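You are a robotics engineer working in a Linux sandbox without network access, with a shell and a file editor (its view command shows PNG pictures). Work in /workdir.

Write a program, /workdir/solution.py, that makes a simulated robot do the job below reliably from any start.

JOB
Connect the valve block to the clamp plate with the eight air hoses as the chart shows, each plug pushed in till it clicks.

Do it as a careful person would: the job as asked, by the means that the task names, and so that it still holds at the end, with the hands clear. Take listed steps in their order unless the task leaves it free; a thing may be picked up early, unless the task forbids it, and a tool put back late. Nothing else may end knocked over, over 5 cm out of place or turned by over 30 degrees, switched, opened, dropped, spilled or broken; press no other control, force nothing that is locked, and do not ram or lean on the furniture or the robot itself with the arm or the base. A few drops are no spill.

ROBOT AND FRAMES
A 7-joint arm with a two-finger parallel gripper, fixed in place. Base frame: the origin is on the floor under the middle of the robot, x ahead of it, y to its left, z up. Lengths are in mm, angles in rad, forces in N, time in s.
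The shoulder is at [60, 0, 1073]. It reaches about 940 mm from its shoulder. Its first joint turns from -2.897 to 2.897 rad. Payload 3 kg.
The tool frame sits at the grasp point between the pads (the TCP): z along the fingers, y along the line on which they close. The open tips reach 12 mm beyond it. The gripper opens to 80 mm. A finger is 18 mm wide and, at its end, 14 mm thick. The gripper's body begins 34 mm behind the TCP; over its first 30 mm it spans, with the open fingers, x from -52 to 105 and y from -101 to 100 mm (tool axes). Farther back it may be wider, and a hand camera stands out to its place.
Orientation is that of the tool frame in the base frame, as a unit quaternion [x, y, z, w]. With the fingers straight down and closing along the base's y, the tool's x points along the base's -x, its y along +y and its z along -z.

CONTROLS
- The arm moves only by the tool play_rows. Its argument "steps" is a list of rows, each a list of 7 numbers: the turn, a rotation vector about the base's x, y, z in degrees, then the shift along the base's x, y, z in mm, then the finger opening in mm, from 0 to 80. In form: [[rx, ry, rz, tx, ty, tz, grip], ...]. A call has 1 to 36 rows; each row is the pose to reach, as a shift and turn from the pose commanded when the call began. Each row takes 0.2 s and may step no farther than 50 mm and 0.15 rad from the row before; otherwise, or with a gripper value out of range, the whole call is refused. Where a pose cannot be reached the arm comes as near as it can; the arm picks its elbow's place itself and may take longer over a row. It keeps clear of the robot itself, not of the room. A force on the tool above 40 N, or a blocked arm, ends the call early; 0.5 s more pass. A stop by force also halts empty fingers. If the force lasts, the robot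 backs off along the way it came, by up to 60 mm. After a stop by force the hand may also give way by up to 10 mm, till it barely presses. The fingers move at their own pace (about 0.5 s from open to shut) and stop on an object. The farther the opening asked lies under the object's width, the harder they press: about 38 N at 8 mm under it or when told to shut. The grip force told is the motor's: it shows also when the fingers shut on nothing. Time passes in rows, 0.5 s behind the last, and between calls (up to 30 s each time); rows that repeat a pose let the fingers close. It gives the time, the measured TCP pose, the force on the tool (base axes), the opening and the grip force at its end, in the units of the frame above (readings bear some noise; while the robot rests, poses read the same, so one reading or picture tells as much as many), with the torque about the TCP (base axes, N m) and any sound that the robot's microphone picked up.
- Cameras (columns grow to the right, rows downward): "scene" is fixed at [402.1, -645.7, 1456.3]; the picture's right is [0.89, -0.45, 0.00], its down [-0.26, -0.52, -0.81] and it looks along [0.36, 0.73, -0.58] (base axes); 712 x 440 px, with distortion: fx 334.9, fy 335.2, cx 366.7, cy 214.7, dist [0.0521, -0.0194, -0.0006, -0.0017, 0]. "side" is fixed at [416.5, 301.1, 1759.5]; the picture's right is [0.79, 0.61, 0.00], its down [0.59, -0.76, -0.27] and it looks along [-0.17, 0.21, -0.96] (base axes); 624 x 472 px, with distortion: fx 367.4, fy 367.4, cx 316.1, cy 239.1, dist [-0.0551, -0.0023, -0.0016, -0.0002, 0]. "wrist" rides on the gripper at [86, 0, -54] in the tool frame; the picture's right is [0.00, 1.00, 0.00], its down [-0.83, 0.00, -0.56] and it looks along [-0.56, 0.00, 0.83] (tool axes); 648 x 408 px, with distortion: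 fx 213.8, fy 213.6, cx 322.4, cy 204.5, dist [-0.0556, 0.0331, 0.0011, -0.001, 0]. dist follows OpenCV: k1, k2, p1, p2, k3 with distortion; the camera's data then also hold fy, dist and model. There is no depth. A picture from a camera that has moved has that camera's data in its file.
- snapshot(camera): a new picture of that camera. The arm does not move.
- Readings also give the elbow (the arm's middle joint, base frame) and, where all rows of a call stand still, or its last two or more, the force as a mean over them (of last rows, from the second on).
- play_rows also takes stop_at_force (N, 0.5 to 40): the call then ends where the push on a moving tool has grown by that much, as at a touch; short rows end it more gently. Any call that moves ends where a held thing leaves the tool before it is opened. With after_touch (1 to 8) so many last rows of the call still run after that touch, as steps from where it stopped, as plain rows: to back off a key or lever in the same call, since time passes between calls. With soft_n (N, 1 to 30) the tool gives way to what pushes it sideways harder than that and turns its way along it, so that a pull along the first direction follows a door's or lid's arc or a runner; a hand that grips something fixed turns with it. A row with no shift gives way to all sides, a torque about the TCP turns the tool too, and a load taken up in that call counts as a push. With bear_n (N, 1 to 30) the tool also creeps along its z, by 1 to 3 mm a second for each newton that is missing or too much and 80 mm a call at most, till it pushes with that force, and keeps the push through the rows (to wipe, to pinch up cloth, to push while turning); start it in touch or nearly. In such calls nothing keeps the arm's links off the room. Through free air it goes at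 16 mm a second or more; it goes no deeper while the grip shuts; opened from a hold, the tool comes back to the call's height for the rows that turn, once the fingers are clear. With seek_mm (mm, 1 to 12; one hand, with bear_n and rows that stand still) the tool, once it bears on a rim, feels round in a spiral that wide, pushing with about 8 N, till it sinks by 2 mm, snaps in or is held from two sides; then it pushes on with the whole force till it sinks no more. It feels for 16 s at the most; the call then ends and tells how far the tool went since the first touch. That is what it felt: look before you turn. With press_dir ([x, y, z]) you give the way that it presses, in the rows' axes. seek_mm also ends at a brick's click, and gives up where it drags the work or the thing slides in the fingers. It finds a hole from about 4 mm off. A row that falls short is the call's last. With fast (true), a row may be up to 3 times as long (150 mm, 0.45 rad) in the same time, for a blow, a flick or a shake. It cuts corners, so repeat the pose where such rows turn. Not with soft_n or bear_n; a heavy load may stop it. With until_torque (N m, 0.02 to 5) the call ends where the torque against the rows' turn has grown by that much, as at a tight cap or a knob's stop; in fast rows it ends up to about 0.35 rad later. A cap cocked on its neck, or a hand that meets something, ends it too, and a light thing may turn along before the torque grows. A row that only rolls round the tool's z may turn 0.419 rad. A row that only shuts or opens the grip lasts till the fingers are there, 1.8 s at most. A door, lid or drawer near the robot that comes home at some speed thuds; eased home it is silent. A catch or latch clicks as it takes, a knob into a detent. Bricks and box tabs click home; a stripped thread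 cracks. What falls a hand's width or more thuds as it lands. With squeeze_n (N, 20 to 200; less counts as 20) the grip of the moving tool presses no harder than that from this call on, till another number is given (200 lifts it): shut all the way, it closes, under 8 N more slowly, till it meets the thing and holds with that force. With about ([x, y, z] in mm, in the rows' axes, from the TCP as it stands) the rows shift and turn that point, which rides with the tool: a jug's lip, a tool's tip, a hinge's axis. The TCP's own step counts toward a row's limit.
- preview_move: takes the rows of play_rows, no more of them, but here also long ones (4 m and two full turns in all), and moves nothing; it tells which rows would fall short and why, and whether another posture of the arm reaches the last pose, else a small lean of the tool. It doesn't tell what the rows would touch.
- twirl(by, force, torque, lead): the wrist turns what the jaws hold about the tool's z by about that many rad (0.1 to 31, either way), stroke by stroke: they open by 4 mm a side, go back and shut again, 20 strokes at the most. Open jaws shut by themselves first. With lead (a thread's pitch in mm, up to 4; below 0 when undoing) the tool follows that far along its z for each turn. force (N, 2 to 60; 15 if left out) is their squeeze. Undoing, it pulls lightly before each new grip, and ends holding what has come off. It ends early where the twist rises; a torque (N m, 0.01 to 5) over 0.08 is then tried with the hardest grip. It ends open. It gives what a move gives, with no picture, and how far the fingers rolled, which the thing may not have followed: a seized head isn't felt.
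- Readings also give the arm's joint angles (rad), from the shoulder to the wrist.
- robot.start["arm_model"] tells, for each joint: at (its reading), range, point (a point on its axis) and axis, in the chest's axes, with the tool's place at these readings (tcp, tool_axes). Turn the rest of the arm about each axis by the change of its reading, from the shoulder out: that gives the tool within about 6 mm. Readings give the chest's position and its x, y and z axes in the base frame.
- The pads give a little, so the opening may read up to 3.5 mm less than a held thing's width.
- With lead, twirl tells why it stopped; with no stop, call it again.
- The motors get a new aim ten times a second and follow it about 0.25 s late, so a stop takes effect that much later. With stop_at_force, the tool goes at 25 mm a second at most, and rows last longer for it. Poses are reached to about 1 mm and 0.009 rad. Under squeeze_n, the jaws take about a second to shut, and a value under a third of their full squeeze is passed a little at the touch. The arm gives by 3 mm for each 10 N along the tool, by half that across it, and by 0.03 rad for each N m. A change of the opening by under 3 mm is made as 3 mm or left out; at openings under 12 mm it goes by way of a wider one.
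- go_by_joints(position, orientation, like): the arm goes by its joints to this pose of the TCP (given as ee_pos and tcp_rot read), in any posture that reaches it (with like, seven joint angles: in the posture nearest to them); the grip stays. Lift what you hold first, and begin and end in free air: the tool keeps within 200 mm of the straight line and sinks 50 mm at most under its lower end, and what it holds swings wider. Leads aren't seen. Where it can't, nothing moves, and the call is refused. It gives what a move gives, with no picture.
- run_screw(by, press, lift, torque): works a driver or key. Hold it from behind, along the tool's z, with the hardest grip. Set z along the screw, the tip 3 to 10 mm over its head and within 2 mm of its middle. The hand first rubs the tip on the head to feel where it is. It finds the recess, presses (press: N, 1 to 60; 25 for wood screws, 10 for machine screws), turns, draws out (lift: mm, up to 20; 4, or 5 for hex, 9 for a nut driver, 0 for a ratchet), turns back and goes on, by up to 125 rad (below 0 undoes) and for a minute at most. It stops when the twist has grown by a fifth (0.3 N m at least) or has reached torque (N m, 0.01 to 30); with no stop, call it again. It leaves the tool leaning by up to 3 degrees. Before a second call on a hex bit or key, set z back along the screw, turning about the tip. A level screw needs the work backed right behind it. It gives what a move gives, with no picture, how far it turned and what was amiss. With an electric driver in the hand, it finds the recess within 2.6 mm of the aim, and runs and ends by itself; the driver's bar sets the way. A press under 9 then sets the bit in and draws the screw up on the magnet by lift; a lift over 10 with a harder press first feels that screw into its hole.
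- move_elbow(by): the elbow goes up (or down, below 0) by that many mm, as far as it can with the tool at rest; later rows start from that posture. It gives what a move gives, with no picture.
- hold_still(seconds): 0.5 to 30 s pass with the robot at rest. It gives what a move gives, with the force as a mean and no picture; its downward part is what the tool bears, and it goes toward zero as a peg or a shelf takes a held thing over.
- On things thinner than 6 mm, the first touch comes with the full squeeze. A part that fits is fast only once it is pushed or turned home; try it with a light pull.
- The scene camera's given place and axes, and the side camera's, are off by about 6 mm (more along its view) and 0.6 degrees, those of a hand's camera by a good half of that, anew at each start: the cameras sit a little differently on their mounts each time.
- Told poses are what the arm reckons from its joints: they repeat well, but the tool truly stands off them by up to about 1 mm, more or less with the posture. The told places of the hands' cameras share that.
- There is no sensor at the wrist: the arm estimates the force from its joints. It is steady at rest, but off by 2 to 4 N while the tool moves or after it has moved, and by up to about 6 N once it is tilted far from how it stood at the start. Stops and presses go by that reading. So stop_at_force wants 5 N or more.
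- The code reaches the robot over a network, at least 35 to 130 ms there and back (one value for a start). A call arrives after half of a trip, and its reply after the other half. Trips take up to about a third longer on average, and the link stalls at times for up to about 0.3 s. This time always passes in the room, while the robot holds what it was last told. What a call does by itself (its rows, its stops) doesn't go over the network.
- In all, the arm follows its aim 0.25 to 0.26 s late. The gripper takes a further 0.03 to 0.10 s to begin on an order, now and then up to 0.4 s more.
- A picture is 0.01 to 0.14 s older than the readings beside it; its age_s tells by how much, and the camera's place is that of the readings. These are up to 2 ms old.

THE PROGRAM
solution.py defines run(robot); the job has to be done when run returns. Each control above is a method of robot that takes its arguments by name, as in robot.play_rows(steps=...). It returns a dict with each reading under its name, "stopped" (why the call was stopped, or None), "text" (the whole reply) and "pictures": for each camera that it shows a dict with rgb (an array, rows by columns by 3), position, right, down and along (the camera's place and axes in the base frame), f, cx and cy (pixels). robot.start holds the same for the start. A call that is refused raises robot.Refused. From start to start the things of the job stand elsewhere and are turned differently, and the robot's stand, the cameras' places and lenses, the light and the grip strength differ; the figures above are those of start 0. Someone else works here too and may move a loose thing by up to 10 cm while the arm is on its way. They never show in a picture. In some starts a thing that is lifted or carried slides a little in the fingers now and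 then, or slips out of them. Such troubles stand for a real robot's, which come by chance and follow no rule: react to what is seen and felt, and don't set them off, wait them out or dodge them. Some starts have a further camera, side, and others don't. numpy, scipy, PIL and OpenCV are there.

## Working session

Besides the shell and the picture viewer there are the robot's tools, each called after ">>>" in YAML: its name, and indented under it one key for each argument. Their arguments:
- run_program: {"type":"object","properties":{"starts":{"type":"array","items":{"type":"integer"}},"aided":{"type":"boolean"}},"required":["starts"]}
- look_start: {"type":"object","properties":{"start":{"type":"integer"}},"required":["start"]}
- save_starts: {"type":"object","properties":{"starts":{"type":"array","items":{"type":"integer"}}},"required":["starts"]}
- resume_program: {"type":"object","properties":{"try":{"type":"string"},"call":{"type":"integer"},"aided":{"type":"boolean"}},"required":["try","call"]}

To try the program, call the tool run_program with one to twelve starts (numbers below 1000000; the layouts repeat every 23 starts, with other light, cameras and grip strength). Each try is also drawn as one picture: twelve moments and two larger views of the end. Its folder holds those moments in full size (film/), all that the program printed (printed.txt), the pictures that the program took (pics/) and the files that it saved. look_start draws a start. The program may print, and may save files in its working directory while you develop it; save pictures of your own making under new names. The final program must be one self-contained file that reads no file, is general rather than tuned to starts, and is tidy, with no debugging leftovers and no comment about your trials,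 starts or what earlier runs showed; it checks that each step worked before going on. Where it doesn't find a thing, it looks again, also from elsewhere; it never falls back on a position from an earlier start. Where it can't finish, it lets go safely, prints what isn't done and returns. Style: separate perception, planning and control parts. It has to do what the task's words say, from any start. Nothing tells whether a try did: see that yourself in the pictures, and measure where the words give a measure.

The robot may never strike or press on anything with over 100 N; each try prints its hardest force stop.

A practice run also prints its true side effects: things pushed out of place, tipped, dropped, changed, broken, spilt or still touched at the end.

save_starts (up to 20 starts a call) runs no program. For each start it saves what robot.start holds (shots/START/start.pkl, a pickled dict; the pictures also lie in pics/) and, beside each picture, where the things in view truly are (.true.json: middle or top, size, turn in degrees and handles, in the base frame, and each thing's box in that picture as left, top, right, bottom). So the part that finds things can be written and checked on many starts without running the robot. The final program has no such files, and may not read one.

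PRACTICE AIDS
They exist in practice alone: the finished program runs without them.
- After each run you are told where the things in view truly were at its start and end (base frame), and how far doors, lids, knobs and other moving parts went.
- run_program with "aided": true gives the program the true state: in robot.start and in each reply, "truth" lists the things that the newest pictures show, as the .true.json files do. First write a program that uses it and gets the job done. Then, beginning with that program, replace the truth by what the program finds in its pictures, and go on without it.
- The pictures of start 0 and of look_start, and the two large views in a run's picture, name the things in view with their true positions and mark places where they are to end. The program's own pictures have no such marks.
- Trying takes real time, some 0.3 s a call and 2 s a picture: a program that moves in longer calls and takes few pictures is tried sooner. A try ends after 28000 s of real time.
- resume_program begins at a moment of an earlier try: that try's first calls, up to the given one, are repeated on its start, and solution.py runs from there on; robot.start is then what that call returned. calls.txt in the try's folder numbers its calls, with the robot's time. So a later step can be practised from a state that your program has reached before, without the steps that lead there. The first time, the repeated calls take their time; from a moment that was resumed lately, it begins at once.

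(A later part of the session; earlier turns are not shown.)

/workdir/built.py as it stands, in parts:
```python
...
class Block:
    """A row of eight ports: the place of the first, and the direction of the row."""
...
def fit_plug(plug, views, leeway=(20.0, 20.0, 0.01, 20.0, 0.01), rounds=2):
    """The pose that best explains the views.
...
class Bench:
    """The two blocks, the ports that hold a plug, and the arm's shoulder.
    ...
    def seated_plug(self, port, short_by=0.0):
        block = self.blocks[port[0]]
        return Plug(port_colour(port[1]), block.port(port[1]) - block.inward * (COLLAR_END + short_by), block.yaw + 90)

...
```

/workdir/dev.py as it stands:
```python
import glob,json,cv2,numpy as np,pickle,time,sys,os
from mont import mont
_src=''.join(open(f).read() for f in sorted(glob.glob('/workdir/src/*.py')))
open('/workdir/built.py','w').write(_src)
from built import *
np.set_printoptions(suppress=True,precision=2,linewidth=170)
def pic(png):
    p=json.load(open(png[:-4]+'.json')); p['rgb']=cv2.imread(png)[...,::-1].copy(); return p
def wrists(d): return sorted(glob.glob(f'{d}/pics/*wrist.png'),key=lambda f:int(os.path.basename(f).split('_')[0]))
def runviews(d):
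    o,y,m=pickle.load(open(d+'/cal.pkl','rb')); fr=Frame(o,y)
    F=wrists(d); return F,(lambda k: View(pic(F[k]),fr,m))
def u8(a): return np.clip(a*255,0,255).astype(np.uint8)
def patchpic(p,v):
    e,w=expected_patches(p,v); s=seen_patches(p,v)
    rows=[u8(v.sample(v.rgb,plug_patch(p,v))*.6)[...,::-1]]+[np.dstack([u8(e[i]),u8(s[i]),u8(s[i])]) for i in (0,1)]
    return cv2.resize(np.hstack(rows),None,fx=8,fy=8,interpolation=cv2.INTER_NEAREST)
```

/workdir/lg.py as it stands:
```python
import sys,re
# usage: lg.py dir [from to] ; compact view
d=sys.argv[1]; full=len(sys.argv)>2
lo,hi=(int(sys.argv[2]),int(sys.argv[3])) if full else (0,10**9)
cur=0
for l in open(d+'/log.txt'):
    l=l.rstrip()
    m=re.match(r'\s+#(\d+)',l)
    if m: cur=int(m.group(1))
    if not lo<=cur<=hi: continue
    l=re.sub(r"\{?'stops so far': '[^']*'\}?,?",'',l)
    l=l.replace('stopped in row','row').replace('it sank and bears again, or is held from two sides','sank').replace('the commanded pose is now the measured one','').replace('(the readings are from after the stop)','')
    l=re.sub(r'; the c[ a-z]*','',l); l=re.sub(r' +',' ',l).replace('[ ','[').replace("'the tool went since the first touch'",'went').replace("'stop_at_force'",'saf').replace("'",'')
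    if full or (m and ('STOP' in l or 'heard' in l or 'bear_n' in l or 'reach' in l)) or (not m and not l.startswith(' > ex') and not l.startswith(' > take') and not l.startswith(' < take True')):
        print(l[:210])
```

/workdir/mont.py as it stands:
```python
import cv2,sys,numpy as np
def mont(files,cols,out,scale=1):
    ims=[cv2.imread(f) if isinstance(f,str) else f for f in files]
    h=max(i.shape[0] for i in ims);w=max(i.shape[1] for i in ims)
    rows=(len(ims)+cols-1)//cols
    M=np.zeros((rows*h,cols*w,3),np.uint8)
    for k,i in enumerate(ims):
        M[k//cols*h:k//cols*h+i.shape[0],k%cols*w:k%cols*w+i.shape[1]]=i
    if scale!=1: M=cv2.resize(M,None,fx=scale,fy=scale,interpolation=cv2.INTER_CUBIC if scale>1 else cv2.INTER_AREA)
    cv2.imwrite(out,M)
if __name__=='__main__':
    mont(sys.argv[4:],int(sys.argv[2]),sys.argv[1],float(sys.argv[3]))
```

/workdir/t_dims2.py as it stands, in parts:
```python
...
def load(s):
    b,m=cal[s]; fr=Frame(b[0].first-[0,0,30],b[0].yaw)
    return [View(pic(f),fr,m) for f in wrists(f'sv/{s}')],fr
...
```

```bash
cd /workdir && f(){ python3 lg.py runs/018_start$1 $2 $3 | grep -v 'pic\|> plug_in\|> shift\|^ <' | cut -c1-150; echo; }; f 0 73 78; f 0 433 436; f 43 34 38; f 43 55 60; f 16 130 136; f 43 154 159; f 43 167 172; f 43 224 227
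```

```text
 gaps [15. 9.] [37.5 37.5] crossed False
 > take [Grasp([453.7 -85.4 13.9] y19.4 p0.0 r3.0) o17.4 s0 c13.0 [-20. -0.], <y [453.6 -85.1 7.5] y19 p0.0 m0.91>]
 #74 155s n4 ([454.3 -86.8 40. ] y19.3 p0.0 r3.0) F [3. -3. 1.] o 17.9 0.1
 #75 157s n5 ([453.7 -85.9 22.6] y19.3 p0.0 r3.0) F [-0. -3. 1.] o 17.9 0.1 {saf: 8.0}
 #76 159s n9 ([453.8 -85.9 22.2] y19.3 p0.0 r3.0) F [1. -2. 1.] o 17.9 0.4 {saf: 12.0}
 #77 160s n3 ([454.2 -85.7 18.4] y19.3 p0.1 r2.9) F [-0. -3. 7.] o 17.9 0.1 {saf: 10.0}
 #78 161s n1 ([454.2 -85.7 18.4] y19.3 p0.1 r2.9) F [-0. -3. 8.] o 17.9 0.0 {saf: 10.0}

 gaps [12.5 37.5] [37.5 37.5] crossed False
 > take [Grasp([498.6 -136.4 13. ] y23.4 p0.0 r0.0) o19.2 s0 c4.5 , <y [497.6 -134.2 7.5] y23 p0.0 m0.92>]
 #434 992s n4 ([498.3 -136. 38.6] y23.5 p-0.1 r0.0) F [1. -3. -1.] o 19.8 0.0
 #435 995s n7 ([498.9 -135.1 17.8] y23.5 p0.1 r0.3) F [1. -1. 2.] o 19.8 0.1 {saf: 10.0} STOP row 7: the force on the tool changed by as much as was a
 #436 996s n2 ([498.4 -136. 17.5] y23.0 p0.1 r0.1) F [-0. 1. 8.] o 19.8 0.4 {saf: 10.0}

 gaps [10. 37.5] [10. 37.5] crossed False
 > take [Grasp([61.5 -67.8 13.9] y184.5 p0.0 r-3.0) o15.9 s4 c15.1 [-8. -8.], <y [65.5 -67.9 7.5] y184 p0.0 m0.93>]
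 #35 65s n4 ([61.8 -69.2 39.8] y184.7 p0.1 r-3.0) F [-3. -2. 1.] o 15.4 0.0
 #36 66s n5 ([61.6 -66.6 25.7] y184.7 p0.1 r-3.1) F [-0. 1. 5.] o 15.4 0.1 {saf: 8.0}
 #37 68s n3 ([61. -58.7 25.7] y184.1 p-0.0 r-3.3) F [2. -2. 14.] o 15.4 0.1 {saf: 12.0}
 #38 69s n3 ([61.3 -57.5 26. ] y184.1 p0.1 r-3.3) F [-1. -1. 3.] o 15.4 0.3 {saf: 10.0} STOP row 3: the force on the tool changed by as much as was as

 gaps [37.5 4. ] [37.5 37.5] crossed False
 > take [Grasp([569.8 -67.8 13.9] y-6.8 p0.0 r3.0) o17.4 s0 c13.0 [-20. -0.], <y [569.8 -67.4 7.5] y-7 p0.0 m0.92>]
 #56 116s n4 ([569.4 -69.3 39.3] y-6.6 p-0.2 r3.1) F [0. -2. 0.] o 17.6 0.0
 #57 118s n5 ([569.8 -68.1 21.8] y-6.6 p-0.2 r3.1) F [-2. -1. 2.] o 17.6 0.0 {saf: 8.0}
 #58 120s n9 ([569.5 -67.8 21.9] y-6.6 p-0.2 r3.1) F [-1. -2. 1.] o 17.6 0.1 {saf: 12.0}
 #59 121s n3 ([569.4 -67. 17.8] y-6.6 p-0.1 r3.1) F [-4. -1. 7.] o 17.6 0.1 {saf: 10.0}
 #60 122s n1 ([569.5 -67. 17.8] y-6.6 p-0.1 r3.1) F [-4. -1. 7.] o 17.6 0.1 {saf: 10.0}

 #130 252s n4 ([130.2 -145.5 38.8] y175.5 p0.1 r0.0) F [-1. -0. 1.] o 17.8 0.0
 #131 253s n5 ([130.1 -146.1 21.5] y175.5 p0.2 r0.0) F [-0. 1. 2.] o 17.8 0.0 {saf: 8.0}
 #132 256s n10 ([129.7 -154.9 21.7] y175.5 p0.1 r0.0) F [0. -0. -0.] o 17.8 0.1 {saf: 12.0}
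 #133 257s n3 ([129.4 -154.8 16.7] y175.5 p0.1 r0.0) F [-0. 1. 3.] o 17.8 0.1 {saf: 10.0} STOP row 3: the force on the tool changed by as much as was 
 #134 258s n1 ([129.7 -154.8 16.7] y175.0 p0.1 r0.1) F [-1. 1. 3.] o 17.8 0.6 {saf: 10.0} STOP row 1: the force on the tool changed by as much as was 
 #135 259s n2 ([129.6 -154.9 16.6] y175.0 p0.1 r0.2) F [-0. 1. 3.] o 13.8 36.5
 #136 261s n19 ([145.7 -144.9 62.2] y165.3 p0.3 r0.3) F [-1. 1. 2.] o 0.0 28.5 STOP row 6: the held thing left the tool; 

 gaps [12. 17.] [13. 37.5] crossed False
 > take [Grasp([24.1 -123.5 13. ] y180.5 p0.0 r0.0) o16.4 s0 c5.0 , <y [24.1 -124.5 7.5] y181 p0.0 m0.95>]
 #155 311s n4 ([23.9 -123. 38.7] y180.5 p-0.1 r0.0) F [-1. -2. -1.] o 16.7 0.0
 #156 313s n7 ([23.7 -122.4 22.1] y180.5 p-0.1 r0.0) F [-1. -1. -2.] o 16.7 0.1 {saf: 10.0} STOP row 7: the force on the tool changed by as much as wa
 #157 314s n3 ([24.8 -124.7 13. ] y180.5 p-0.1 r0.0) F [-1. -0. -0.] o 16.7 0.1 {saf: 10.0}
 #158 315s n2 ([24.8 -124.7 12.9] y180.9 p-0.1 r0.0) F [-1. -2. 0.] o 13.8 35.0
 #159 317s n19 ([45.7 -121.6 61.4] y175.8 p0.0 r-0.2) F [-2. -2. -0.] o 0.0 27.5 STOP row 5: the held thing left the tool; 

 gaps [37.5 2.5] [37.5 2.5] crossed False
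 > take [Grasp([440.5 -131.7 14.7] y-5.1 p0.0 r0.0) o12.0 s-92 c14.7 , <y [532.2 -135.3 7.5] y0 p0.0 m0.91>]
 #168 336s n7 ([440.6 -131.1 40.8] y-5.1 p0.0 r0.0) F [-0. -1. -1.] o 11.9 0.0
 #169 338s n7 ([441. -130.7 16.6] y-5.1 p0.0 r0.0) F [-1. -1. 4.] o 11.9 0.2 {saf: 10.0}
 #170 339s n1 ([441. -130.7 16.6] y-5.1 p0.1 r0.0) F [-1. -1. 4.] o 11.9 0.0 {saf: 10.0}
 #171 340s n2 ([441.4 -130.6 16.8] y-5.1 p0.1 r0.1) F [-0. -0. 3.] o 0.0 27.4
 #172 341s n2 ([441.4 -130.4 16.9] y-5.1 p0.3 r0.2) F [-0. 1. 3.] o 11.9 0.0

 gaps [5. 6.5] [5. 7.] crossed False
 > take [Grasp([506.3 -161.2 16.8] y7.6 p0.0 r0.0) o12.0 s-38 c8.8 , <b [544.1 -157.2 7.5] y8 p0.0 m0.96>]
 #225 458s n5 ([506.3 -160.8 42.9] y7.4 p0.0 r0.1) F [-1. -3. -2.] o 11.9 0.0
 #226 460s n7 ([505.9 -159.1 21.2] y7.2 p0.2 r0.1) F [-4. -0. 6.] o 11.9 0.0 {saf: 10.0}
 #227 461s n1 ([505.9 -159.2 21.2] y7.2 p0.2 r0.1) F [-4. -0. 6.] o 11.9 0.0 {saf: 10.0}
```

```bash
cd /workdir && python3 -c "
from dev import *
ims=[]
for s,k in ((0,17),(0,90),(43,14),(43,20),(43,42),(43,58)):
    F=wrists(f'runs/018_start{s}'); ims.append(cv2.resize(cv2.imread(F[k])[40:250,180:470],None,fx=1.7,fy=1.7,interpolation=cv2.INTER_CUBIC))
mont(ims,3,'v/a.png')"
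```

```text
(no output)
```

View /workdir/v/a.png

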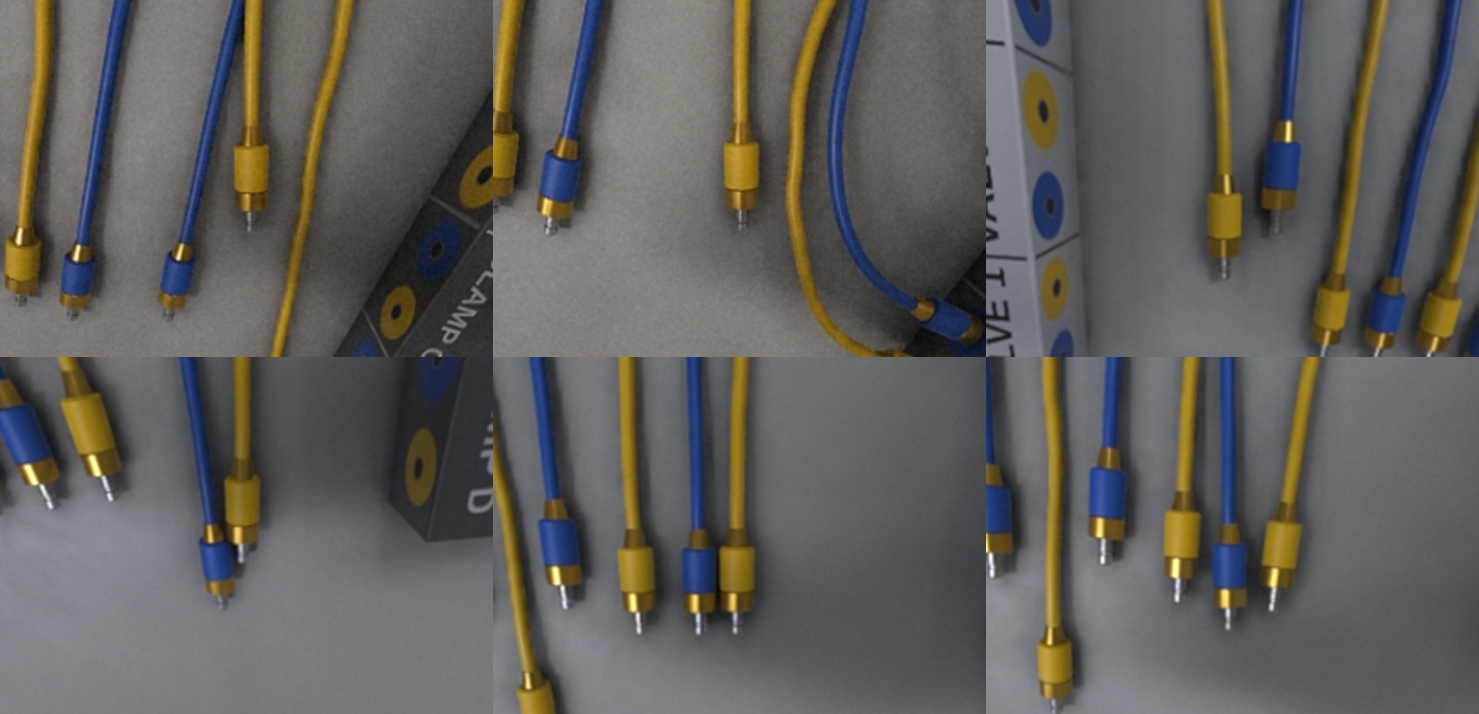

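```bash
cd /workdir && cat > t_ports.py <<'EOF'
from dev import *
import re
R={'seat':[],'empty':[]}
for d in sys.argv[1:]:
    F,V=runviews(d); L=open(d+'/log.txt').read()
    S=re.findall(r'SURVEY call (\d+) pic (\d+)',L)
    for call,k in S[1::(1 if '014' in d else 3)]:
        st=pickle.load(open(f'{d}/state_{call}.pkl','rb')); B=Bench([Block(*b) for b in st['blocks']],st['shoulder']); v=V(int(k))
        for port in itertools.product((0,1),range(8)):
            h=B.seated_plug(port); q=fit_plug(h,[v],(8,1.5,.01,3,.01),3); off=(h.place-q.place)@h.axis
            key='seat' if port in st['seated'] else 'empty'
            if key=='empty' and q.match>.45: print(d[-11:],call,port,round(off,1),round(q.match,2),end='; ')
            R[key].append((port[0]*8+port[1],off,q.match))
print()
for key,r in R.items():
    r=np.array(r)
    for p in range(16):
        x=r[r[:,0]==p]
        if len(x) and key=='seat': print(key,p,len(x),x[:,1].min().round(1),x[:,1].max().round(1),x[:,2].min().round(2),x[:,2].max().round(2))
EOF
python3 t_ports.py runs/018_start{16,0,43} runs/014_start{16,0,29,43}
```

```text
014_start16 66 (1, 3) 8.1 0.81; 014_start16 78 (1, 3) 9.6 0.81; /014_start0 92 (1, 3) 10.7 0.49; /014_start0 96 (1, 3) 9.5 0.73; /014_start0 107 (1, 3) 10.8 0.56; /014_start0 111 (1, 3) 10.1 0.7; /014_start0 121 (1, 3) 10.3 0.48; /014_start0 140 (1, 3) 10.4 0.57; 014_start29 76 (1, 3) 10.7 0.59; 014_start29 80 (1, 3) 10.6 0.66; 014_start29 84 (1, 3) 10.8 0.63; 014_start29 88 (1, 3) 10.3 0.68; 014_start29 92 (1, 3) 10.0 0.56; 014_start29 96 (1, 3) 11.4 0.6; 014_start29 100 (1, 3) 10.8 0.56; 014_start43 86 (0, 1) 5.4 0.79; 014_start43 106 (0, 1) 5.7 0.77; 014_start43 126 (0, 1) 3.5 0.74; 014_start43 151 (0, 1) 4.3 0.73; 014_start43 151 (1, 3) 13.7 0.72; 014_start43 162 (0, 1)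 4.7 0.82; 014_start43 175 (0, 1) 4.2 0.76; 
seat 0 29 -1.0 0.5 0.89 0.92
seat 1 48 -2.7 -1.3 0.71 0.88
seat 2 3 0.2 0.2 0.92 0.93
seat 3 5 2.3 6.6 0.32 0.58
seat 4 11 -0.4 1.1 0.65 0.71
seat 5 13 -3.7 -1.0 0.69 0.85
seat 7 1 -1.5 -1.5 0.84 0.84
seat 8 3 -0.6 -0.5 0.86 0.88
seat 9 5 -1.6 -1.0 0.8 0.83
seat 10 24 -0.7 0.6 0.83 0.89
seat 11 24 1.4 4.8 0.38 0.63
seat 12 1 0.0 0.0 0.68 0.68
seat 13 2 -1.4 -0.8 0.79 0.86
seat 14 7 -0.5 0.8 0.88 0.9
seat 15 9 -2.3 -1.1 0.73 0.85
```

```bash
cd /workdir && wc -l src/*.py && cat src/00_head.py src/10_view.py src/60_arm.py src/70_setup.py
```

```text
   75 src/00_head.py
   74 src/10_view.py
  146 src/20_blocks.py
   64 src/30_chart.py
  180 src/40_plugs.py
  185 src/45_hoses.py
  135 src/50_hand.py
  162 src/55_plan.py
  102 src/60_arm.py
   55 src/70_setup.py
  297 src/80_job.py
 1475 total
"""Connects a valve block to a clamp plate with eight air hoses, as a chart shows.

Lengths are in mm and angles in degrees unless a name says otherwise. Once the blocks are
found, everything is done in the bench frame: x runs along the row of ports (left to right
as seen from the front), y points into the blocks, z is the height over the table.
"""
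import itertools
from dataclasses import dataclass, field, replace

import cv2
import numpy as np
from scipy import ndimage, sparse
from scipy.optimize import least_squares, linear_sum_assignment, minimize
from scipy.sparse.csgraph import dijkstra
from scipy.spatial import cKDTree
from scipy.spatial.transform import Rotation

BLUE, YELLOW, BRASS = "blue", "yellow", "brass"

# Dimensions of the parts.
PORT_PITCH = 34.0
PORT_HEIGHT = 30.0
PORT_RADIUS = 13.0
BLOCK_HEIGHT = 47.0
BLOCK_DEPTH = 105.0
BLOCK_MARGIN = 22.0        # a block reaches this far beyond its outer ports
FITTINGS_FRONT = 50.0      # solenoids and clamps stand on the blocks from this far back
FITTINGS_HEIGHT = (76.0, 85.0)
HOSE_RADIUS = 3.5
HOSE_LENGTH = 472.0        # between its two plugs
SLEEVE_RADIUS = 7.5
# Places along a plug, from the middle of its coloured sleeve toward its pin.
TAIL_END, SLEEVE_HALF, COLLAR_END, PIN_END = -18.0, 10.0, 18.5, 30.0


def unit(vector):
    vector = np.asarray(vector, float)
    return vector / np.linalg.norm(vector, axis=-1, keepdims=True)


def heading(yaw, pitch=0.0):
    """Unit vector with this compass angle and this rise."""
    yaw, pitch = np.radians(yaw), np.radians(pitch)
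    return np.array([np.cos(yaw) * np.cos(pitch), np.sin(yaw) * np.cos(pitch), np.sin(pitch)])


def yaw_of(vector):
    return float(np.degrees(np.arctan2(vector[1], vector[0])))


def wrapped(angle):
    return (angle + 180.0) % 360.0 - 180.0


def turn(axis, angle):
    return Rotation.from_euler(axis, angle, degrees=True)


@dataclass
class Frame:
    """A level frame, given in the robot's base frame."""
    origin: np.ndarray = field(default_factory=lambda: np.zeros(3))
    yaw: float = 0.0

    @property
    def rotation(self):
        return turn("z", self.yaw)

    def to_base(self, points):
        return self.rotation.apply(points) + self.origin

    def from_base(self, points):
        return self.rotation.inv().apply(np.asarray(points, float) - self.origin)


# ======================================================================================
# Perception: pictures
# ======================================================================================

class View:
    """A wrist picture with its colour maps and its camera, placed in a frame.

    mount corrects the camera's told place: a shift and a small turn (rad), in camera axes.
    """

    def __init__(self, picture, frame=None, mount=np.zeros(6)):
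        self.picture = picture
        self.focal = np.array([picture["f"], picture.get("fy", picture["f"])], float)
        self.centre = np.array([picture["cx"], picture["cy"]], float)
        self.distortion = np.array(picture.get("dist", np.zeros(5)), float)
        self.place(frame or Frame(), mount)
        self._split_colours(np.asarray(picture["rgb"], np.float32)[..., :3])

    def place(self, frame, mount):
        told = Rotation.from_matrix(np.transpose([self.picture[k] for k in ("right", "down", "along")]))
        self.position = frame.from_base(np.asarray(self.picture["position"]) + told.apply(mount[:3]))
        self.axes = (frame.rotation.inv() * told * Rotation.from_rotvec(mount[3:])).as_matrix()

    def _split_colours(self, rgb):
        """Maps of how yellow (brass too), how blue, how brassy and how light each pixel is."""
        rgb = cv2.GaussianBlur(rgb, (0, 0), 0.5)
        pixels = rgb[::3, ::3].reshape(-1, 3) + 1.0
        plain = pixels[np.ptp(pixels, axis=1) < 0.35 * pixels.max(axis=1)]
        red, green, blue = np.moveaxis(rgb / np.median(plain, axis=0).astype(np.float32), -1, 0)
        total = red + green + blue + 0.15
        warm = (red + green - 2 * blue) / total
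        reddish = np.maximum(2 * (red - green) / total - 0.33 * np.maximum(warm, 0) - 0.02, 0)
        self.tint = {YELLOW: np.clip((warm - 3 * reddish) / 0.7, 0, 1), BLUE: np.clip(-warm / 0.58, 0, 1)}
        hue = cv2.GaussianBlur(red - green, (0, 0), 0.6) / np.maximum(cv2.GaussianBlur(red - blue, (0, 0), 0.6), 0.05)
        usual_hue = np.median(np.r_[hue[self.tint[YELLOW] > 0.6], np.full(50, 0.265)])
        self.tint[BRASS] = np.clip((hue - np.float32(usual_hue)) / 0.05, 0, 1) * self.tint[YELLOW]
        self.light = (total - 0.15) / 3
        self.rgb = np.dstack([red, green, blue])

    def project(self, points):
        local = (np.asarray(points, float) - self.position) @ self.axes
        depth = np.maximum(local[..., 2], 1e-3)
        x, y = np.clip(local[..., 0] / depth, -3, 3), np.clip(local[..., 1] / depth, -3, 3)
        k1, k2, p1, p2, k3 = self.distortion
        r2 = x * x + y * y
        held = np.minimum(r2, 4.0)
        gain = 1 + held * (k1 + held * (k2 + held * k3))
        bent = np.stack([x * gain + 2 * p1 * x * y + p2 * (r2 + 2 * x * x),
                         y * gain + p1 * (r2 + 2 * y * y) + 2 * p2 * x * y], axis=-1)
        return bent * self.focal + self.centre

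    def rays(self, pixels):
        bent = (np.asarray(pixels, float).reshape(-1, 1, 2) - self.centre) / self.focal
        flat = cv2.undistortPointsIter(bent, np.eye(3), self.distortion, None, None,
                                       (cv2.TERM_CRITERIA_COUNT, 20, 0)).reshape(-1, 2)
        return unit(np.c_[flat, np.ones(len(flat))] @ self.axes.T)

    def on_level(self, pixels, z):
        rays = self.rays(pixels)
        return self.position + rays * ((z - self.position[2]) / np.minimum(rays[:, 2:], -0.02))

    def sample(self, image, points):
        """Values of one of this view's maps where the points (rows x columns x 3) appear."""
        pixels = self.project(points).astype(np.float32)
        return cv2.remap(image, pixels[..., 0], pixels[..., 1], cv2.INTER_LINEAR)

    def shows(self, points, margin=4):
        pixels = self.project(points)
        size = np.array(self.light.shape[::-1])
        return np.all((pixels > margin) & (pixels < size - 1 - margin), axis=-1)

    def shows_openly(self, points):
        """Whether the points are in the part of the picture that the fingers never cover."""
        return self.shows(points) & (self.project(points)[..., 1] < self.centre[1] + 0.26 * self.focal[1])


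# ======================================================================================
# Control: the arm
# ======================================================================================

GIVE = 0.27                # mm by which the arm gives for each newton


class Arm:
    """Moves the tool through poses given in a frame, and takes wrist pictures."""

    def __init__(self, robot):
        self.robot = robot
        self.reply = robot.start
        self.aim = self.measured        # the commanded place and rotation, in the base frame
        self.frame = Frame()
        self.mount = np.zeros(6)
        self.opening = 80.0
        self.sounds = []
        self.shoulder_in_base = np.array(robot.start["chest position"]) + [60.0, 0.0, 0.0]

    @property
    def shoulder(self):
        return self.frame.from_base(self.shoulder_in_base)

    @property
    def measured(self):
        return np.array(self.reply["ee_pos"], float), Rotation.from_quat(self.reply["tcp_rot"])

    @property
    def pose(self):
        return self.as_pose(*self.measured)

    @property
    def force(self):
        return self.frame.rotation.inv().apply(self.reply["force"])

    def as_pose(self, place, rotation):
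        yaw, roll, pitch = (self.frame.rotation.inv() * rotation * turn("y", 180.0)).as_euler("ZXY", degrees=True)
        return self.unwound(Pose(self.frame.from_base(place), yaw, -pitch, roll))

    def unwound(self, pose):
        """The same pose, its yaw counted the way that the last joint can turn."""
        middle = yaw_of(pose.place - self.shoulder) + 45.0
        return replace(pose, yaw=middle + wrapped(pose.yaw - middle))

    def rows_through(self, poses, speed):
        """Poses one row apart, from the present one through the given ones."""
        rows, last = [], self.as_pose(*self.aim)
        for pose in map(self.unwound, poses):
            swing = np.linalg.norm([pose.yaw - last.yaw, pose.pitch - last.pitch, pose.roll - last.roll])
            count = int(np.ceil(max(np.linalg.norm(pose.place - last.place) / (0.2 * speed), swing / 7.0, 0.1)))
            rows += [last.between(pose, (k + 1) / count) for k in range(count)]
            last = pose
        return rows

    def play(self, rows, **options):
        """Plays poses as one call; tells whether it ran to its end."""
        aims = [(self.frame.to_base(row.place), self.frame.rotation * row.rotation) for row in rows]
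        steps = [[*(rotation * self.aim[1].inv()).as_rotvec(degrees=True).tolist(),
                  *(place - self.aim[0]).tolist(), float(self.opening)] for place, rotation in aims]
        self.reply = self.robot.play_rows(steps=steps, **options)
        self.sounds.append(str(self.reply.get("heard") or ""))
        self.aim = self.measured if self.reply["stopped"] or "bear_n" in options else aims[-1]
        return not self.reply["stopped"]

    def move(self, *poses, speed=220.0, opening=None, **options):
        """Goes through the poses; tells whether it got there without being stopped."""
        if opening is not None:
            self.opening = opening
        rows = self.rows_through(poses, speed)
        rows += rows[-1:] * (not options)
        for part in np.array_split(np.arange(len(rows)), (len(rows) + 23) // 24):
            if not self.play([rows[k] for k in part], **options):
                return False
        if np.linalg.norm(self.measured[0] - self.aim[0]) > 2.5 and np.linalg.norm(self.force) < 6.0:
            self.aim = self.measured
        return True

    def stay(self, **options):
        return self.play([self.as_pose(*self.aim)] * 2, **options)

    def feel_for_hole(self, direction, radius):
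        self.stay(bear_n=9.0, seek_mm=radius, press_dir=self.frame.rotation.apply(direction).tolist())

    def press(self, force, unloaded):
        """Shifts the aim so that the tool comes nearer to exerting a force, and nothing else."""
        shift = np.clip((force + self.force - unloaded) * GIVE, -3.0, 3.0)
        aim = self.as_pose(*self.aim)
        return self.play([aim.shifted(shift / 2), aim.shifted(shift), aim.shifted(shift)])

    def grip(self, opening):
        """Opens or shuts the fingers in place; gives the width that they end at."""
        self.opening = opening
        self.stay()
        return self.reply["opening"]

    def look(self, *poses, **options):
        if poses:
            self.move(*poses, **options)
        return View(self.robot.snapshot(camera="wrist")["pictures"]["wrist"], self.frame, self.mount)


# ======================================================================================
# The job: finding the bench
# ======================================================================================

class GiveUp(Exception):
    """The job can't be carried on."""


def bench_frame(valves):
    return Frame(valves.first - [0.0, 0.0, PORT_HEIGHT], valves.yaw)


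def sight_blocks(arm):
    """Looks round till both blocks are in one picture; gives them in the base frame."""
    ahead = yaw_of(arm.pose.place - arm.shoulder)
    for radius, height in ((400.0, 80.0), (480.0, 150.0)):
        for swing in (0.0, 35.0, -35.0, 70.0, -70.0):
            way = [Pose(arm.shoulder + heading(yaw) * radius + [0, 0, height], yaw, -10.0)
                   for yaw in np.linspace(yaw_of(arm.pose.place - arm.shoulder), ahead + swing, 5)[1:]]
            rows = find_port_rows(arm.look(*way))
            if not rows:
                continue
            middle = np.mean([row.port(3.5) for row in rows], axis=0)
            for along in (0.0, 150.0, -150.0):
                place = middle + heading(rows[0].yaw) * along - rows[0].inward * 90.0 + [0, 0, 170.0]
                blocks = find_blocks(arm.look(Pose(place, rows[0].yaw + 90.0)))
                if blocks:
                    return blocks
            arm.move(way[-1])
    raise GiveUp("the valve block and the clamp plate weren't found")


def measure_blocks(arm, blocks):
    """Measures the blocks and the camera's mount, and sets the arm's frame to the bench."""
    views = []
    for lift in (0.0, 25.0, 50.0):
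        arm.frame = bench_frame(blocks[0])
        for place, yaw, pitch in (((280, -140, 240), 90, -15), ((400, -80, 140), 125, 15), ((440, -70, 120), 90, 12),
                                  ((120, -60, 120), 90, 5), ((160, -80, 140), 55, 10), ((280, -72, 160), 90, 0)):
            views.append(arm.look(Pose(place, yaw, pitch).shifted([0, -lift, lift])))
        fitted, mount, sightings = calibrate(views, blocks)
        if sightings >= 12:
            arm.frame, arm.mount = bench_frame(fitted[0]), mount
            return [Block(arm.frame.from_base(block.first), wrapped(block.yaw - arm.frame.yaw)) for block in fitted]
    raise GiveUp("the ports couldn't be measured")


def look_at_chart(arm):
    for place, pitch in (((280, -50, 280), 55), ((280, -20, 260), 60), ((220, -60, 300), 50), ((340, -60, 300), 50)):
        chart = read_chart(arm.look(Pose(place, 90.0, pitch)))
        if chart:
            return chart
    raise GiveUp("the chart couldn't be read")
```

```bash
cd /workdir && cat src/80_job.py
```

```text
# ======================================================================================
# Control: handling plugs
# ======================================================================================

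TRAVEL_HEIGHT = 95.0
CARRY_HEIGHT = 72.0


@dataclass
class Hold:
    """How a plug sits in the fingers: its place in the tool frame, and the tool's pitch against it."""
    colour: str
    place: np.ndarray
    pitch: float

    def plug(self, pose):
        axis = pose.rotation.apply(turn("y", self.pitch).apply([-1.0, 0.0, 0.0]))
        return Plug(self.colour, pose.place + pose.rotation.apply(self.place), yaw_of(axis),
                    float(np.degrees(np.arcsin(axis[2]))))

    def pose(self, plug, roll=0.0):
        pose = Pose(plug.place, plug.yaw, self.pitch + plug.pitch, roll)
        return pose.shifted(-pose.rotation.apply(self.place))


def hold_of(plug, pose):
    place = pose.rotation.inv().apply(plug.place - pose.place) * [1, 0, 1]
    axis = pose.rotation.inv().apply(plug.axis)
    return Hold(plug.colour, place, float(np.degrees(np.arctan2(axis[2], -axis[0]))))


class Hand:
    """Picks up, moves and plugs in. Each skill begins and ends with the hand in free air."""

    def __init__(self, arm, bench):
        self.arm, self.bench = arm, bench

    def rise(self):
        pose = self.arm.pose
        if pose.place[2] < TRAVEL_HEIGHT - 5.0:
            upright = replace(pose, roll=0.0, pitch=min(pose.pitch, 12.0)).at_height(TRAVEL_HEIGHT)
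            away = pose.shifted(pose.rotation.apply([0, 0, -28.0 if pose.place[2] < 60.0 else -5.0]))
            self.arm.move(away, upright.shifted(np.r_[(away.place - pose.place)[:2] * 2, 0]), speed=130.0)

    def travel(self, pose, opening=None):
        """Goes to a pose by way of a height that clears everything on the bench."""
        self.rise()
        if pose.place[2] < TRAVEL_HEIGHT:
            return self.arm.move(pose.at_height(TRAVEL_HEIGHT), pose, opening=opening)
        return self.arm.move(pose, opening=opening)

    def examine(self, guess, overview):
        """Looks at a plug from above and from behind; gives it and the view from above, or None."""
        self.travel(self.bench.view_from_above(guess), opening=50.0)
        above = self.arm.look()
        plug = find_again(guess, overview, above)
        if plug is None:
            return None
        behind = Pose(plug.place, plug.yaw).at_height(plug.place[2] + 68.0)
        if not self.bench.allows(behind, 50.0):
            behind = camera_pose(above.position + [0, -50.0, 0], self.arm.pose.yaw, self.arm.pose.pitch)
        plug = measure_plug(plug, above, self.arm.look(behind))
        return (plug, above) if plug.match > 0.55 else None

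    def sidestep(self, pose, offsets):
        """Pushes the plug between the open fingers from side to side; gives the pose over it after that."""
        over = pose.at_height(tip_drop(pose, self.arm.opening) + OVER_HOSES)
        if self.arm.move(over, speed=20.0, stop_at_force=8.0):
            self.arm.move(*(over.shifted(heading(pose.yaw + 90) * offset) for offset in offsets),
                          speed=25.0, stop_at_force=12.0)
            return pose.shifted(np.r_[(self.arm.pose.place - over.place)[:2], 0.0])
        return pose

    def lower(self, pose, short_by):
        """Lowers the fingers, if need be with a second shove past what they graze."""
        for _ in range(3):
            before = self.arm.pose.place[2]
            self.arm.move(pose, speed=20.0, stop_at_force=10.0)
            if self.arm.pose.place[2] < pose.place[2] + 1.5 or self.arm.pose.place[2] > before - 0.5:
                break
        return self.arm.pose.place[2] < pose.place[2] + short_by

    def take(self, grasp, plug):
        """Lowers the open fingers and shuts them; tells whether they hold what they should."""
        pose, upward = grasp.pose, -grasp.pose.rotation.apply([0, 0, 1])
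        self.arm.move(pose.shifted(upward * 55.0), pose.shifted(upward * 26.0), speed=130.0, opening=grasp.opening)
        if grasp.sidestep:
            pose = self.sidestep(pose, grasp.sidestep)
        on_sleeve = grasp.station > TAIL_END
        short_by = max(SHALLOWEST_HOLD - (pose.place - plug.place) @ upward, 1.5) if on_sleeve else 2.0
        if self.lower(pose, short_by):
            if grasp.width - 3.5 < self.arm.grip(0.0) < grasp.width + 2.0:
                return True
            self.arm.grip(grasp.opening)
        self.rise()
        return False

    def let_go(self):
        self.arm.grip(self.arm.reply["opening"] + 7.0)
        self.rise()

    def lift(self, plug, draw_back):
        """Lifts the held end of a hose, easing it toward the hose."""
        pose, back = self.arm.pose, -heading(plug.yaw)
        drawn = pose.shifted(back * draw_back + [0, 0, 1.5 * bool(draw_back)])
        if not self.bench.allows(drawn, self.arm.reply["opening"]):
            drawn = pose
        return [drawn, drawn.shifted([0, 0, 15.0]), drawn.shifted(back * 12.0).at_height(CARRY_HEIGHT - 12.0)]

    def lay_down(self, pose):
        self.arm.move(pose.shifted([0, 0, 22.0]), speed=100.0)
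        self.arm.move(pose.shifted([0, 0, 1.0]), speed=20.0, stop_at_force=6.0)
        self.let_go()

    def shift(self, grasp, plug, rest, draw_back):
        """Moves a plug to a resting place, holding it or its hose."""
        if not self.take(grasp, plug):
            return False
        swing = wrapped(rest.yaw - plug.yaw)
        place = rest.place + turn("z", swing).apply(grasp.pose.place - plug.place)
        pose = Pose(place, grasp.pose.yaw + swing, grasp.pose.pitch, grasp.pose.roll)
        pose = pose.at_height(tip_drop(pose, grasp.width + 6.0) + 1.0)
        while self.bench.headroom(pose) < 2.5 or not self.bench.fingers_clear(pose, grasp.width + 6.0):
            pose = pose.shifted([0, -3.0, 0.0])
        if self.arm.move(*self.lift(plug, draw_back), pose.at_height(60.0), speed=100.0):
            self.lay_down(pose)
            return True
        self.let_go()
        return False

    def rake(self, start, end):
        """Draws whatever lies between the two poses along with the shut fingers."""
        self.arm.move(start.shifted([0, -4.0, 70.0]), start.shifted([0, 0, 40.0]), speed=130.0, opening=0.0)
        self.arm.move(start, speed=25.0, stop_at_force=8.0)
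        height = self.arm.pose.place[2] - start.place[2]
        if height < 9.0:
            self.arm.move(end.shifted([0, 0, height]), speed=25.0, stop_at_force=15.0)
        self.rise()
        return height < 9.0

    def check_hold(self, hold):
        """Looks at the plug in the fingers; gives the hold as it now is, or None if it is lost."""
        view, pose = self.arm.look(), self.arm.pose
        seen = fit_plug(hold.plug(pose), [view], (4.0, 2.0, 0.7, 2.0, 6.0), rounds=4)
        if seen.match < 0.55 or self.arm.reply["opening"] < 10.0:
            return None
        return hold_of(replace(seen, pitch=seen.pitch - 1.0), pose)

    def plug_in(self, grasp, plug, port, draw_back):
        """Takes a plug to a port and pushes it home; tells whether it clicked."""
        if not self.take(grasp, plug):
            return False
        hold = hold_of(plug.shifted(np.r_[(self.arm.pose.place - grasp.pose.place)[:2], 0.0])
                       if grasp.sidestep else plug, self.arm.pose)
        roll = self.bench.lean_at(port)[1]
        ahead = self.bench.seated_plug(port, short_by=PIN_END - COLLAR_END + 5.0)
        over = hold.pose(ahead).shifted([0, -25.0, 0]).at_height(CARRY_HEIGHT)
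        lifted = self.lift(plug, draw_back)
        halfway = self.arm.unwound(lifted[-1]).between(self.arm.unwound(over), 0.5).at_height(CARRY_HEIGHT)
        if not self.arm.move(*lifted, halfway, over, speed=110.0):
            self.let_go()
            return False
        for tilt, radius in ((0.0, 4.0), (-3.0, 6.0), (3.0, 6.0)):
            seen = self.check_hold(hold)
            if seen is None:
                break
            hold = seen
            tilted = replace(ahead, pitch=tilt, place=ahead.at(PIN_END) - heading(ahead.yaw, tilt) * PIN_END)
            if self.insert(hold, hold.pose(tilted, roll), port, radius):
                self.let_go()
                return True
            self.arm.move(self.arm.pose.shifted([0, -16.0, 0]), over, speed=40.0)
        pose = hold.pose(replace(ahead, place=np.r_[ahead.place[0], -85.0, SLEEVE_RADIUS]))
        self.lay_down(pose.at_height(max(pose.place[2], tip_drop(pose, 22.0))))
        return False

    def insert(self, hold, front, port, radius):
        """Finds the port with the pin, then pushes ever harder while giving way to all sides."""
        home = self.bench.seated_plug(port)
        heard = len(self.arm.sounds)
        self.arm.move(front.shifted([0, -6.0, 18.0]), speed=80.0)
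        if not self.arm.move(front.shifted([0, -3.0, 0]), front, speed=25.0, stop_at_force=12.0):
            return False
        unloaded = self.arm.force
        self.arm.feel_for_hole(home.axis, radius)
        for force in (10.0, 17.0, 22.0, 25.0, 27.0, 29.0, 29.0, 31.0):
            short_by = (home.place - hold.plug(self.arm.pose).place) @ home.axis
            if any("snap" in sound for sound in self.arm.sounds[heard:]) or not -4.0 < short_by < 9.0:
                break
            if not self.arm.press(home.axis * force, unloaded):
                break
        self.arm.move(self.arm.pose, speed=40.0)
        return any("snap" in sound for sound in self.arm.sounds[heard:])


# ======================================================================================
# The job: hose by hose
# ======================================================================================

class Job:
    """Keeps track of the ports and the hoses, and works till all are connected."""

    def __init__(self, arm, bench, chart):
        self.arm, self.bench, self.hand = arm, bench, Hand(arm, bench)
        self.links = links_of(chart)
        self.seated = bench.seated
        self.hoses = []
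        self.setbacks = []

    def open_links(self):
        return [link for link in self.links if not set(link) <= self.seated]

    def survey(self):
        """Looks over the table, finds the loose plugs and sorts them into hoses."""
        self.hand.travel(camera_pose((280.0, -190.0, 310.0), 90.0, -18.0), opening=80.0)
        view = self.arm.look()
        seated = [self.bench.seated_plug(port) for port in self.seated]
        plugs = [plug for plug in find_plugs([view], level_grid(np.arange(-130.0, 740.0), np.arange(-335.0, -2.0), 7.5))
                 if plug.match > 0.5 and all(np.linalg.norm(view.project(plug.place) - view.project(other.place)) > 9
                                             for other in seated)]
        hoses = []
        for colour in (BLUE, YELLOW):
            links = [link for link in self.open_links() if port_colour(link[0][1]) == colour]
            anchors = {port: self.bench.seated_plug(port) for link in links for port in link if port in self.seated}
            candidates = [plug for plug in plugs if plug.colour == colour][:2 * len(links) + 2]
            hoses += pair_plugs(view, candidates, anchors, len(links), self.hoses)
        self.hoses = hoses
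        return view

    def surroundings(self, plug, guess, course, views):
        return Surroundings(plug, course, views, [other for hose in self.hoses for other in hose.plugs if other is not guess])

    def setbacks_at(self, plug):
        return sum(np.linalg.norm((place - plug.place)[:2]) < 15.0 for place in self.setbacks)

    def trouble(self, view, hose, plug, port):
        """How much more than a plain pick-up this choice is likely to take."""
        grasp = plan_grasp(self.bench, self.surroundings(plug, plug, hose.course_from(plug), [view]), port)
        return (0.5 * grasp.cost if grasp else 12.0) + 30.0 * self.setbacks_at(plug)

    def step(self):
        """Does the next thing: plugs in one end of a hose, or lays it where it can be taken."""
        view = self.survey()
        task = choose_task(self.bench, self.links, self.hoses, lambda *choice: self.trouble(view, *choice))
        if task and not self.attempt(view, *task):
            self.setbacks.append(task[1].place)

    def attempt(self, view, hose, guess, port):
        """Tries one of the ways to get on with a plug, another one after each setback."""
        seen = self.hand.examine(guess, view)
        if seen is None:
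            return False
        plug, above = seen
        near = Trace(plug, above, steps=14).course(14, 0)
        around = self.surroundings(plug, guess, np.vstack([near, hose.course_from(guess)[15:]]), [above, view])
        draw_back = 16.0 if plug.at(PIN_END)[1] > -3.0 else 30.0 * around.is_crossed(-8.0, PIN_END)
        ways = []
        grasp = plan_grasp(self.bench, around, port)
        if grasp:
            ways += [lambda: self.connect(grasp, plug, hose, port, draw_back)] * 2
        pinches = plan_pinches(self.bench, around)
        rest = plan_rest(self.bench, view, guess, hose, port) if pinches else None
        if rest:
            ways += [lambda pinch=pinch: self.hand.shift(pinch, plug, rest, draw_back) for pinch in pinches[:7:3]]
        stroke = plan_rake(self.bench, around) if plug.place[1] > -60.0 else None
        if stroke:
            ways.insert(2 * bool(grasp), lambda: self.hand.rake(*stroke) and False)
        return bool(ways) and ways[self.setbacks_at(guess) % len(ways)]()

    def connect(self, grasp, plug, hose, port, draw_back):
        if not self.hand.plug_in(grasp, plug, port, draw_back):
            return False
        self.seated.add(port)
        hose.port = hose.port or port
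        return True

    def work(self, rounds=60):
        for _ in range(rounds):
            if not self.open_links():
                return
            self.step()


def port_name(port):
    station = port[1] // 2
    return f"{('valve ' + '1234'[station], 'clamp ' + 'ABCD'[station])[port[0]]} {port_colour(port[1])}"


def run(robot):
    arm = Arm(robot)
    blocks = measure_blocks(arm, sight_blocks(arm))
    job = Job(arm, Bench(blocks, arm.shoulder), look_at_chart(arm))
    job.work()
    job.survey()
    print(len(job.seated), "seated")
```

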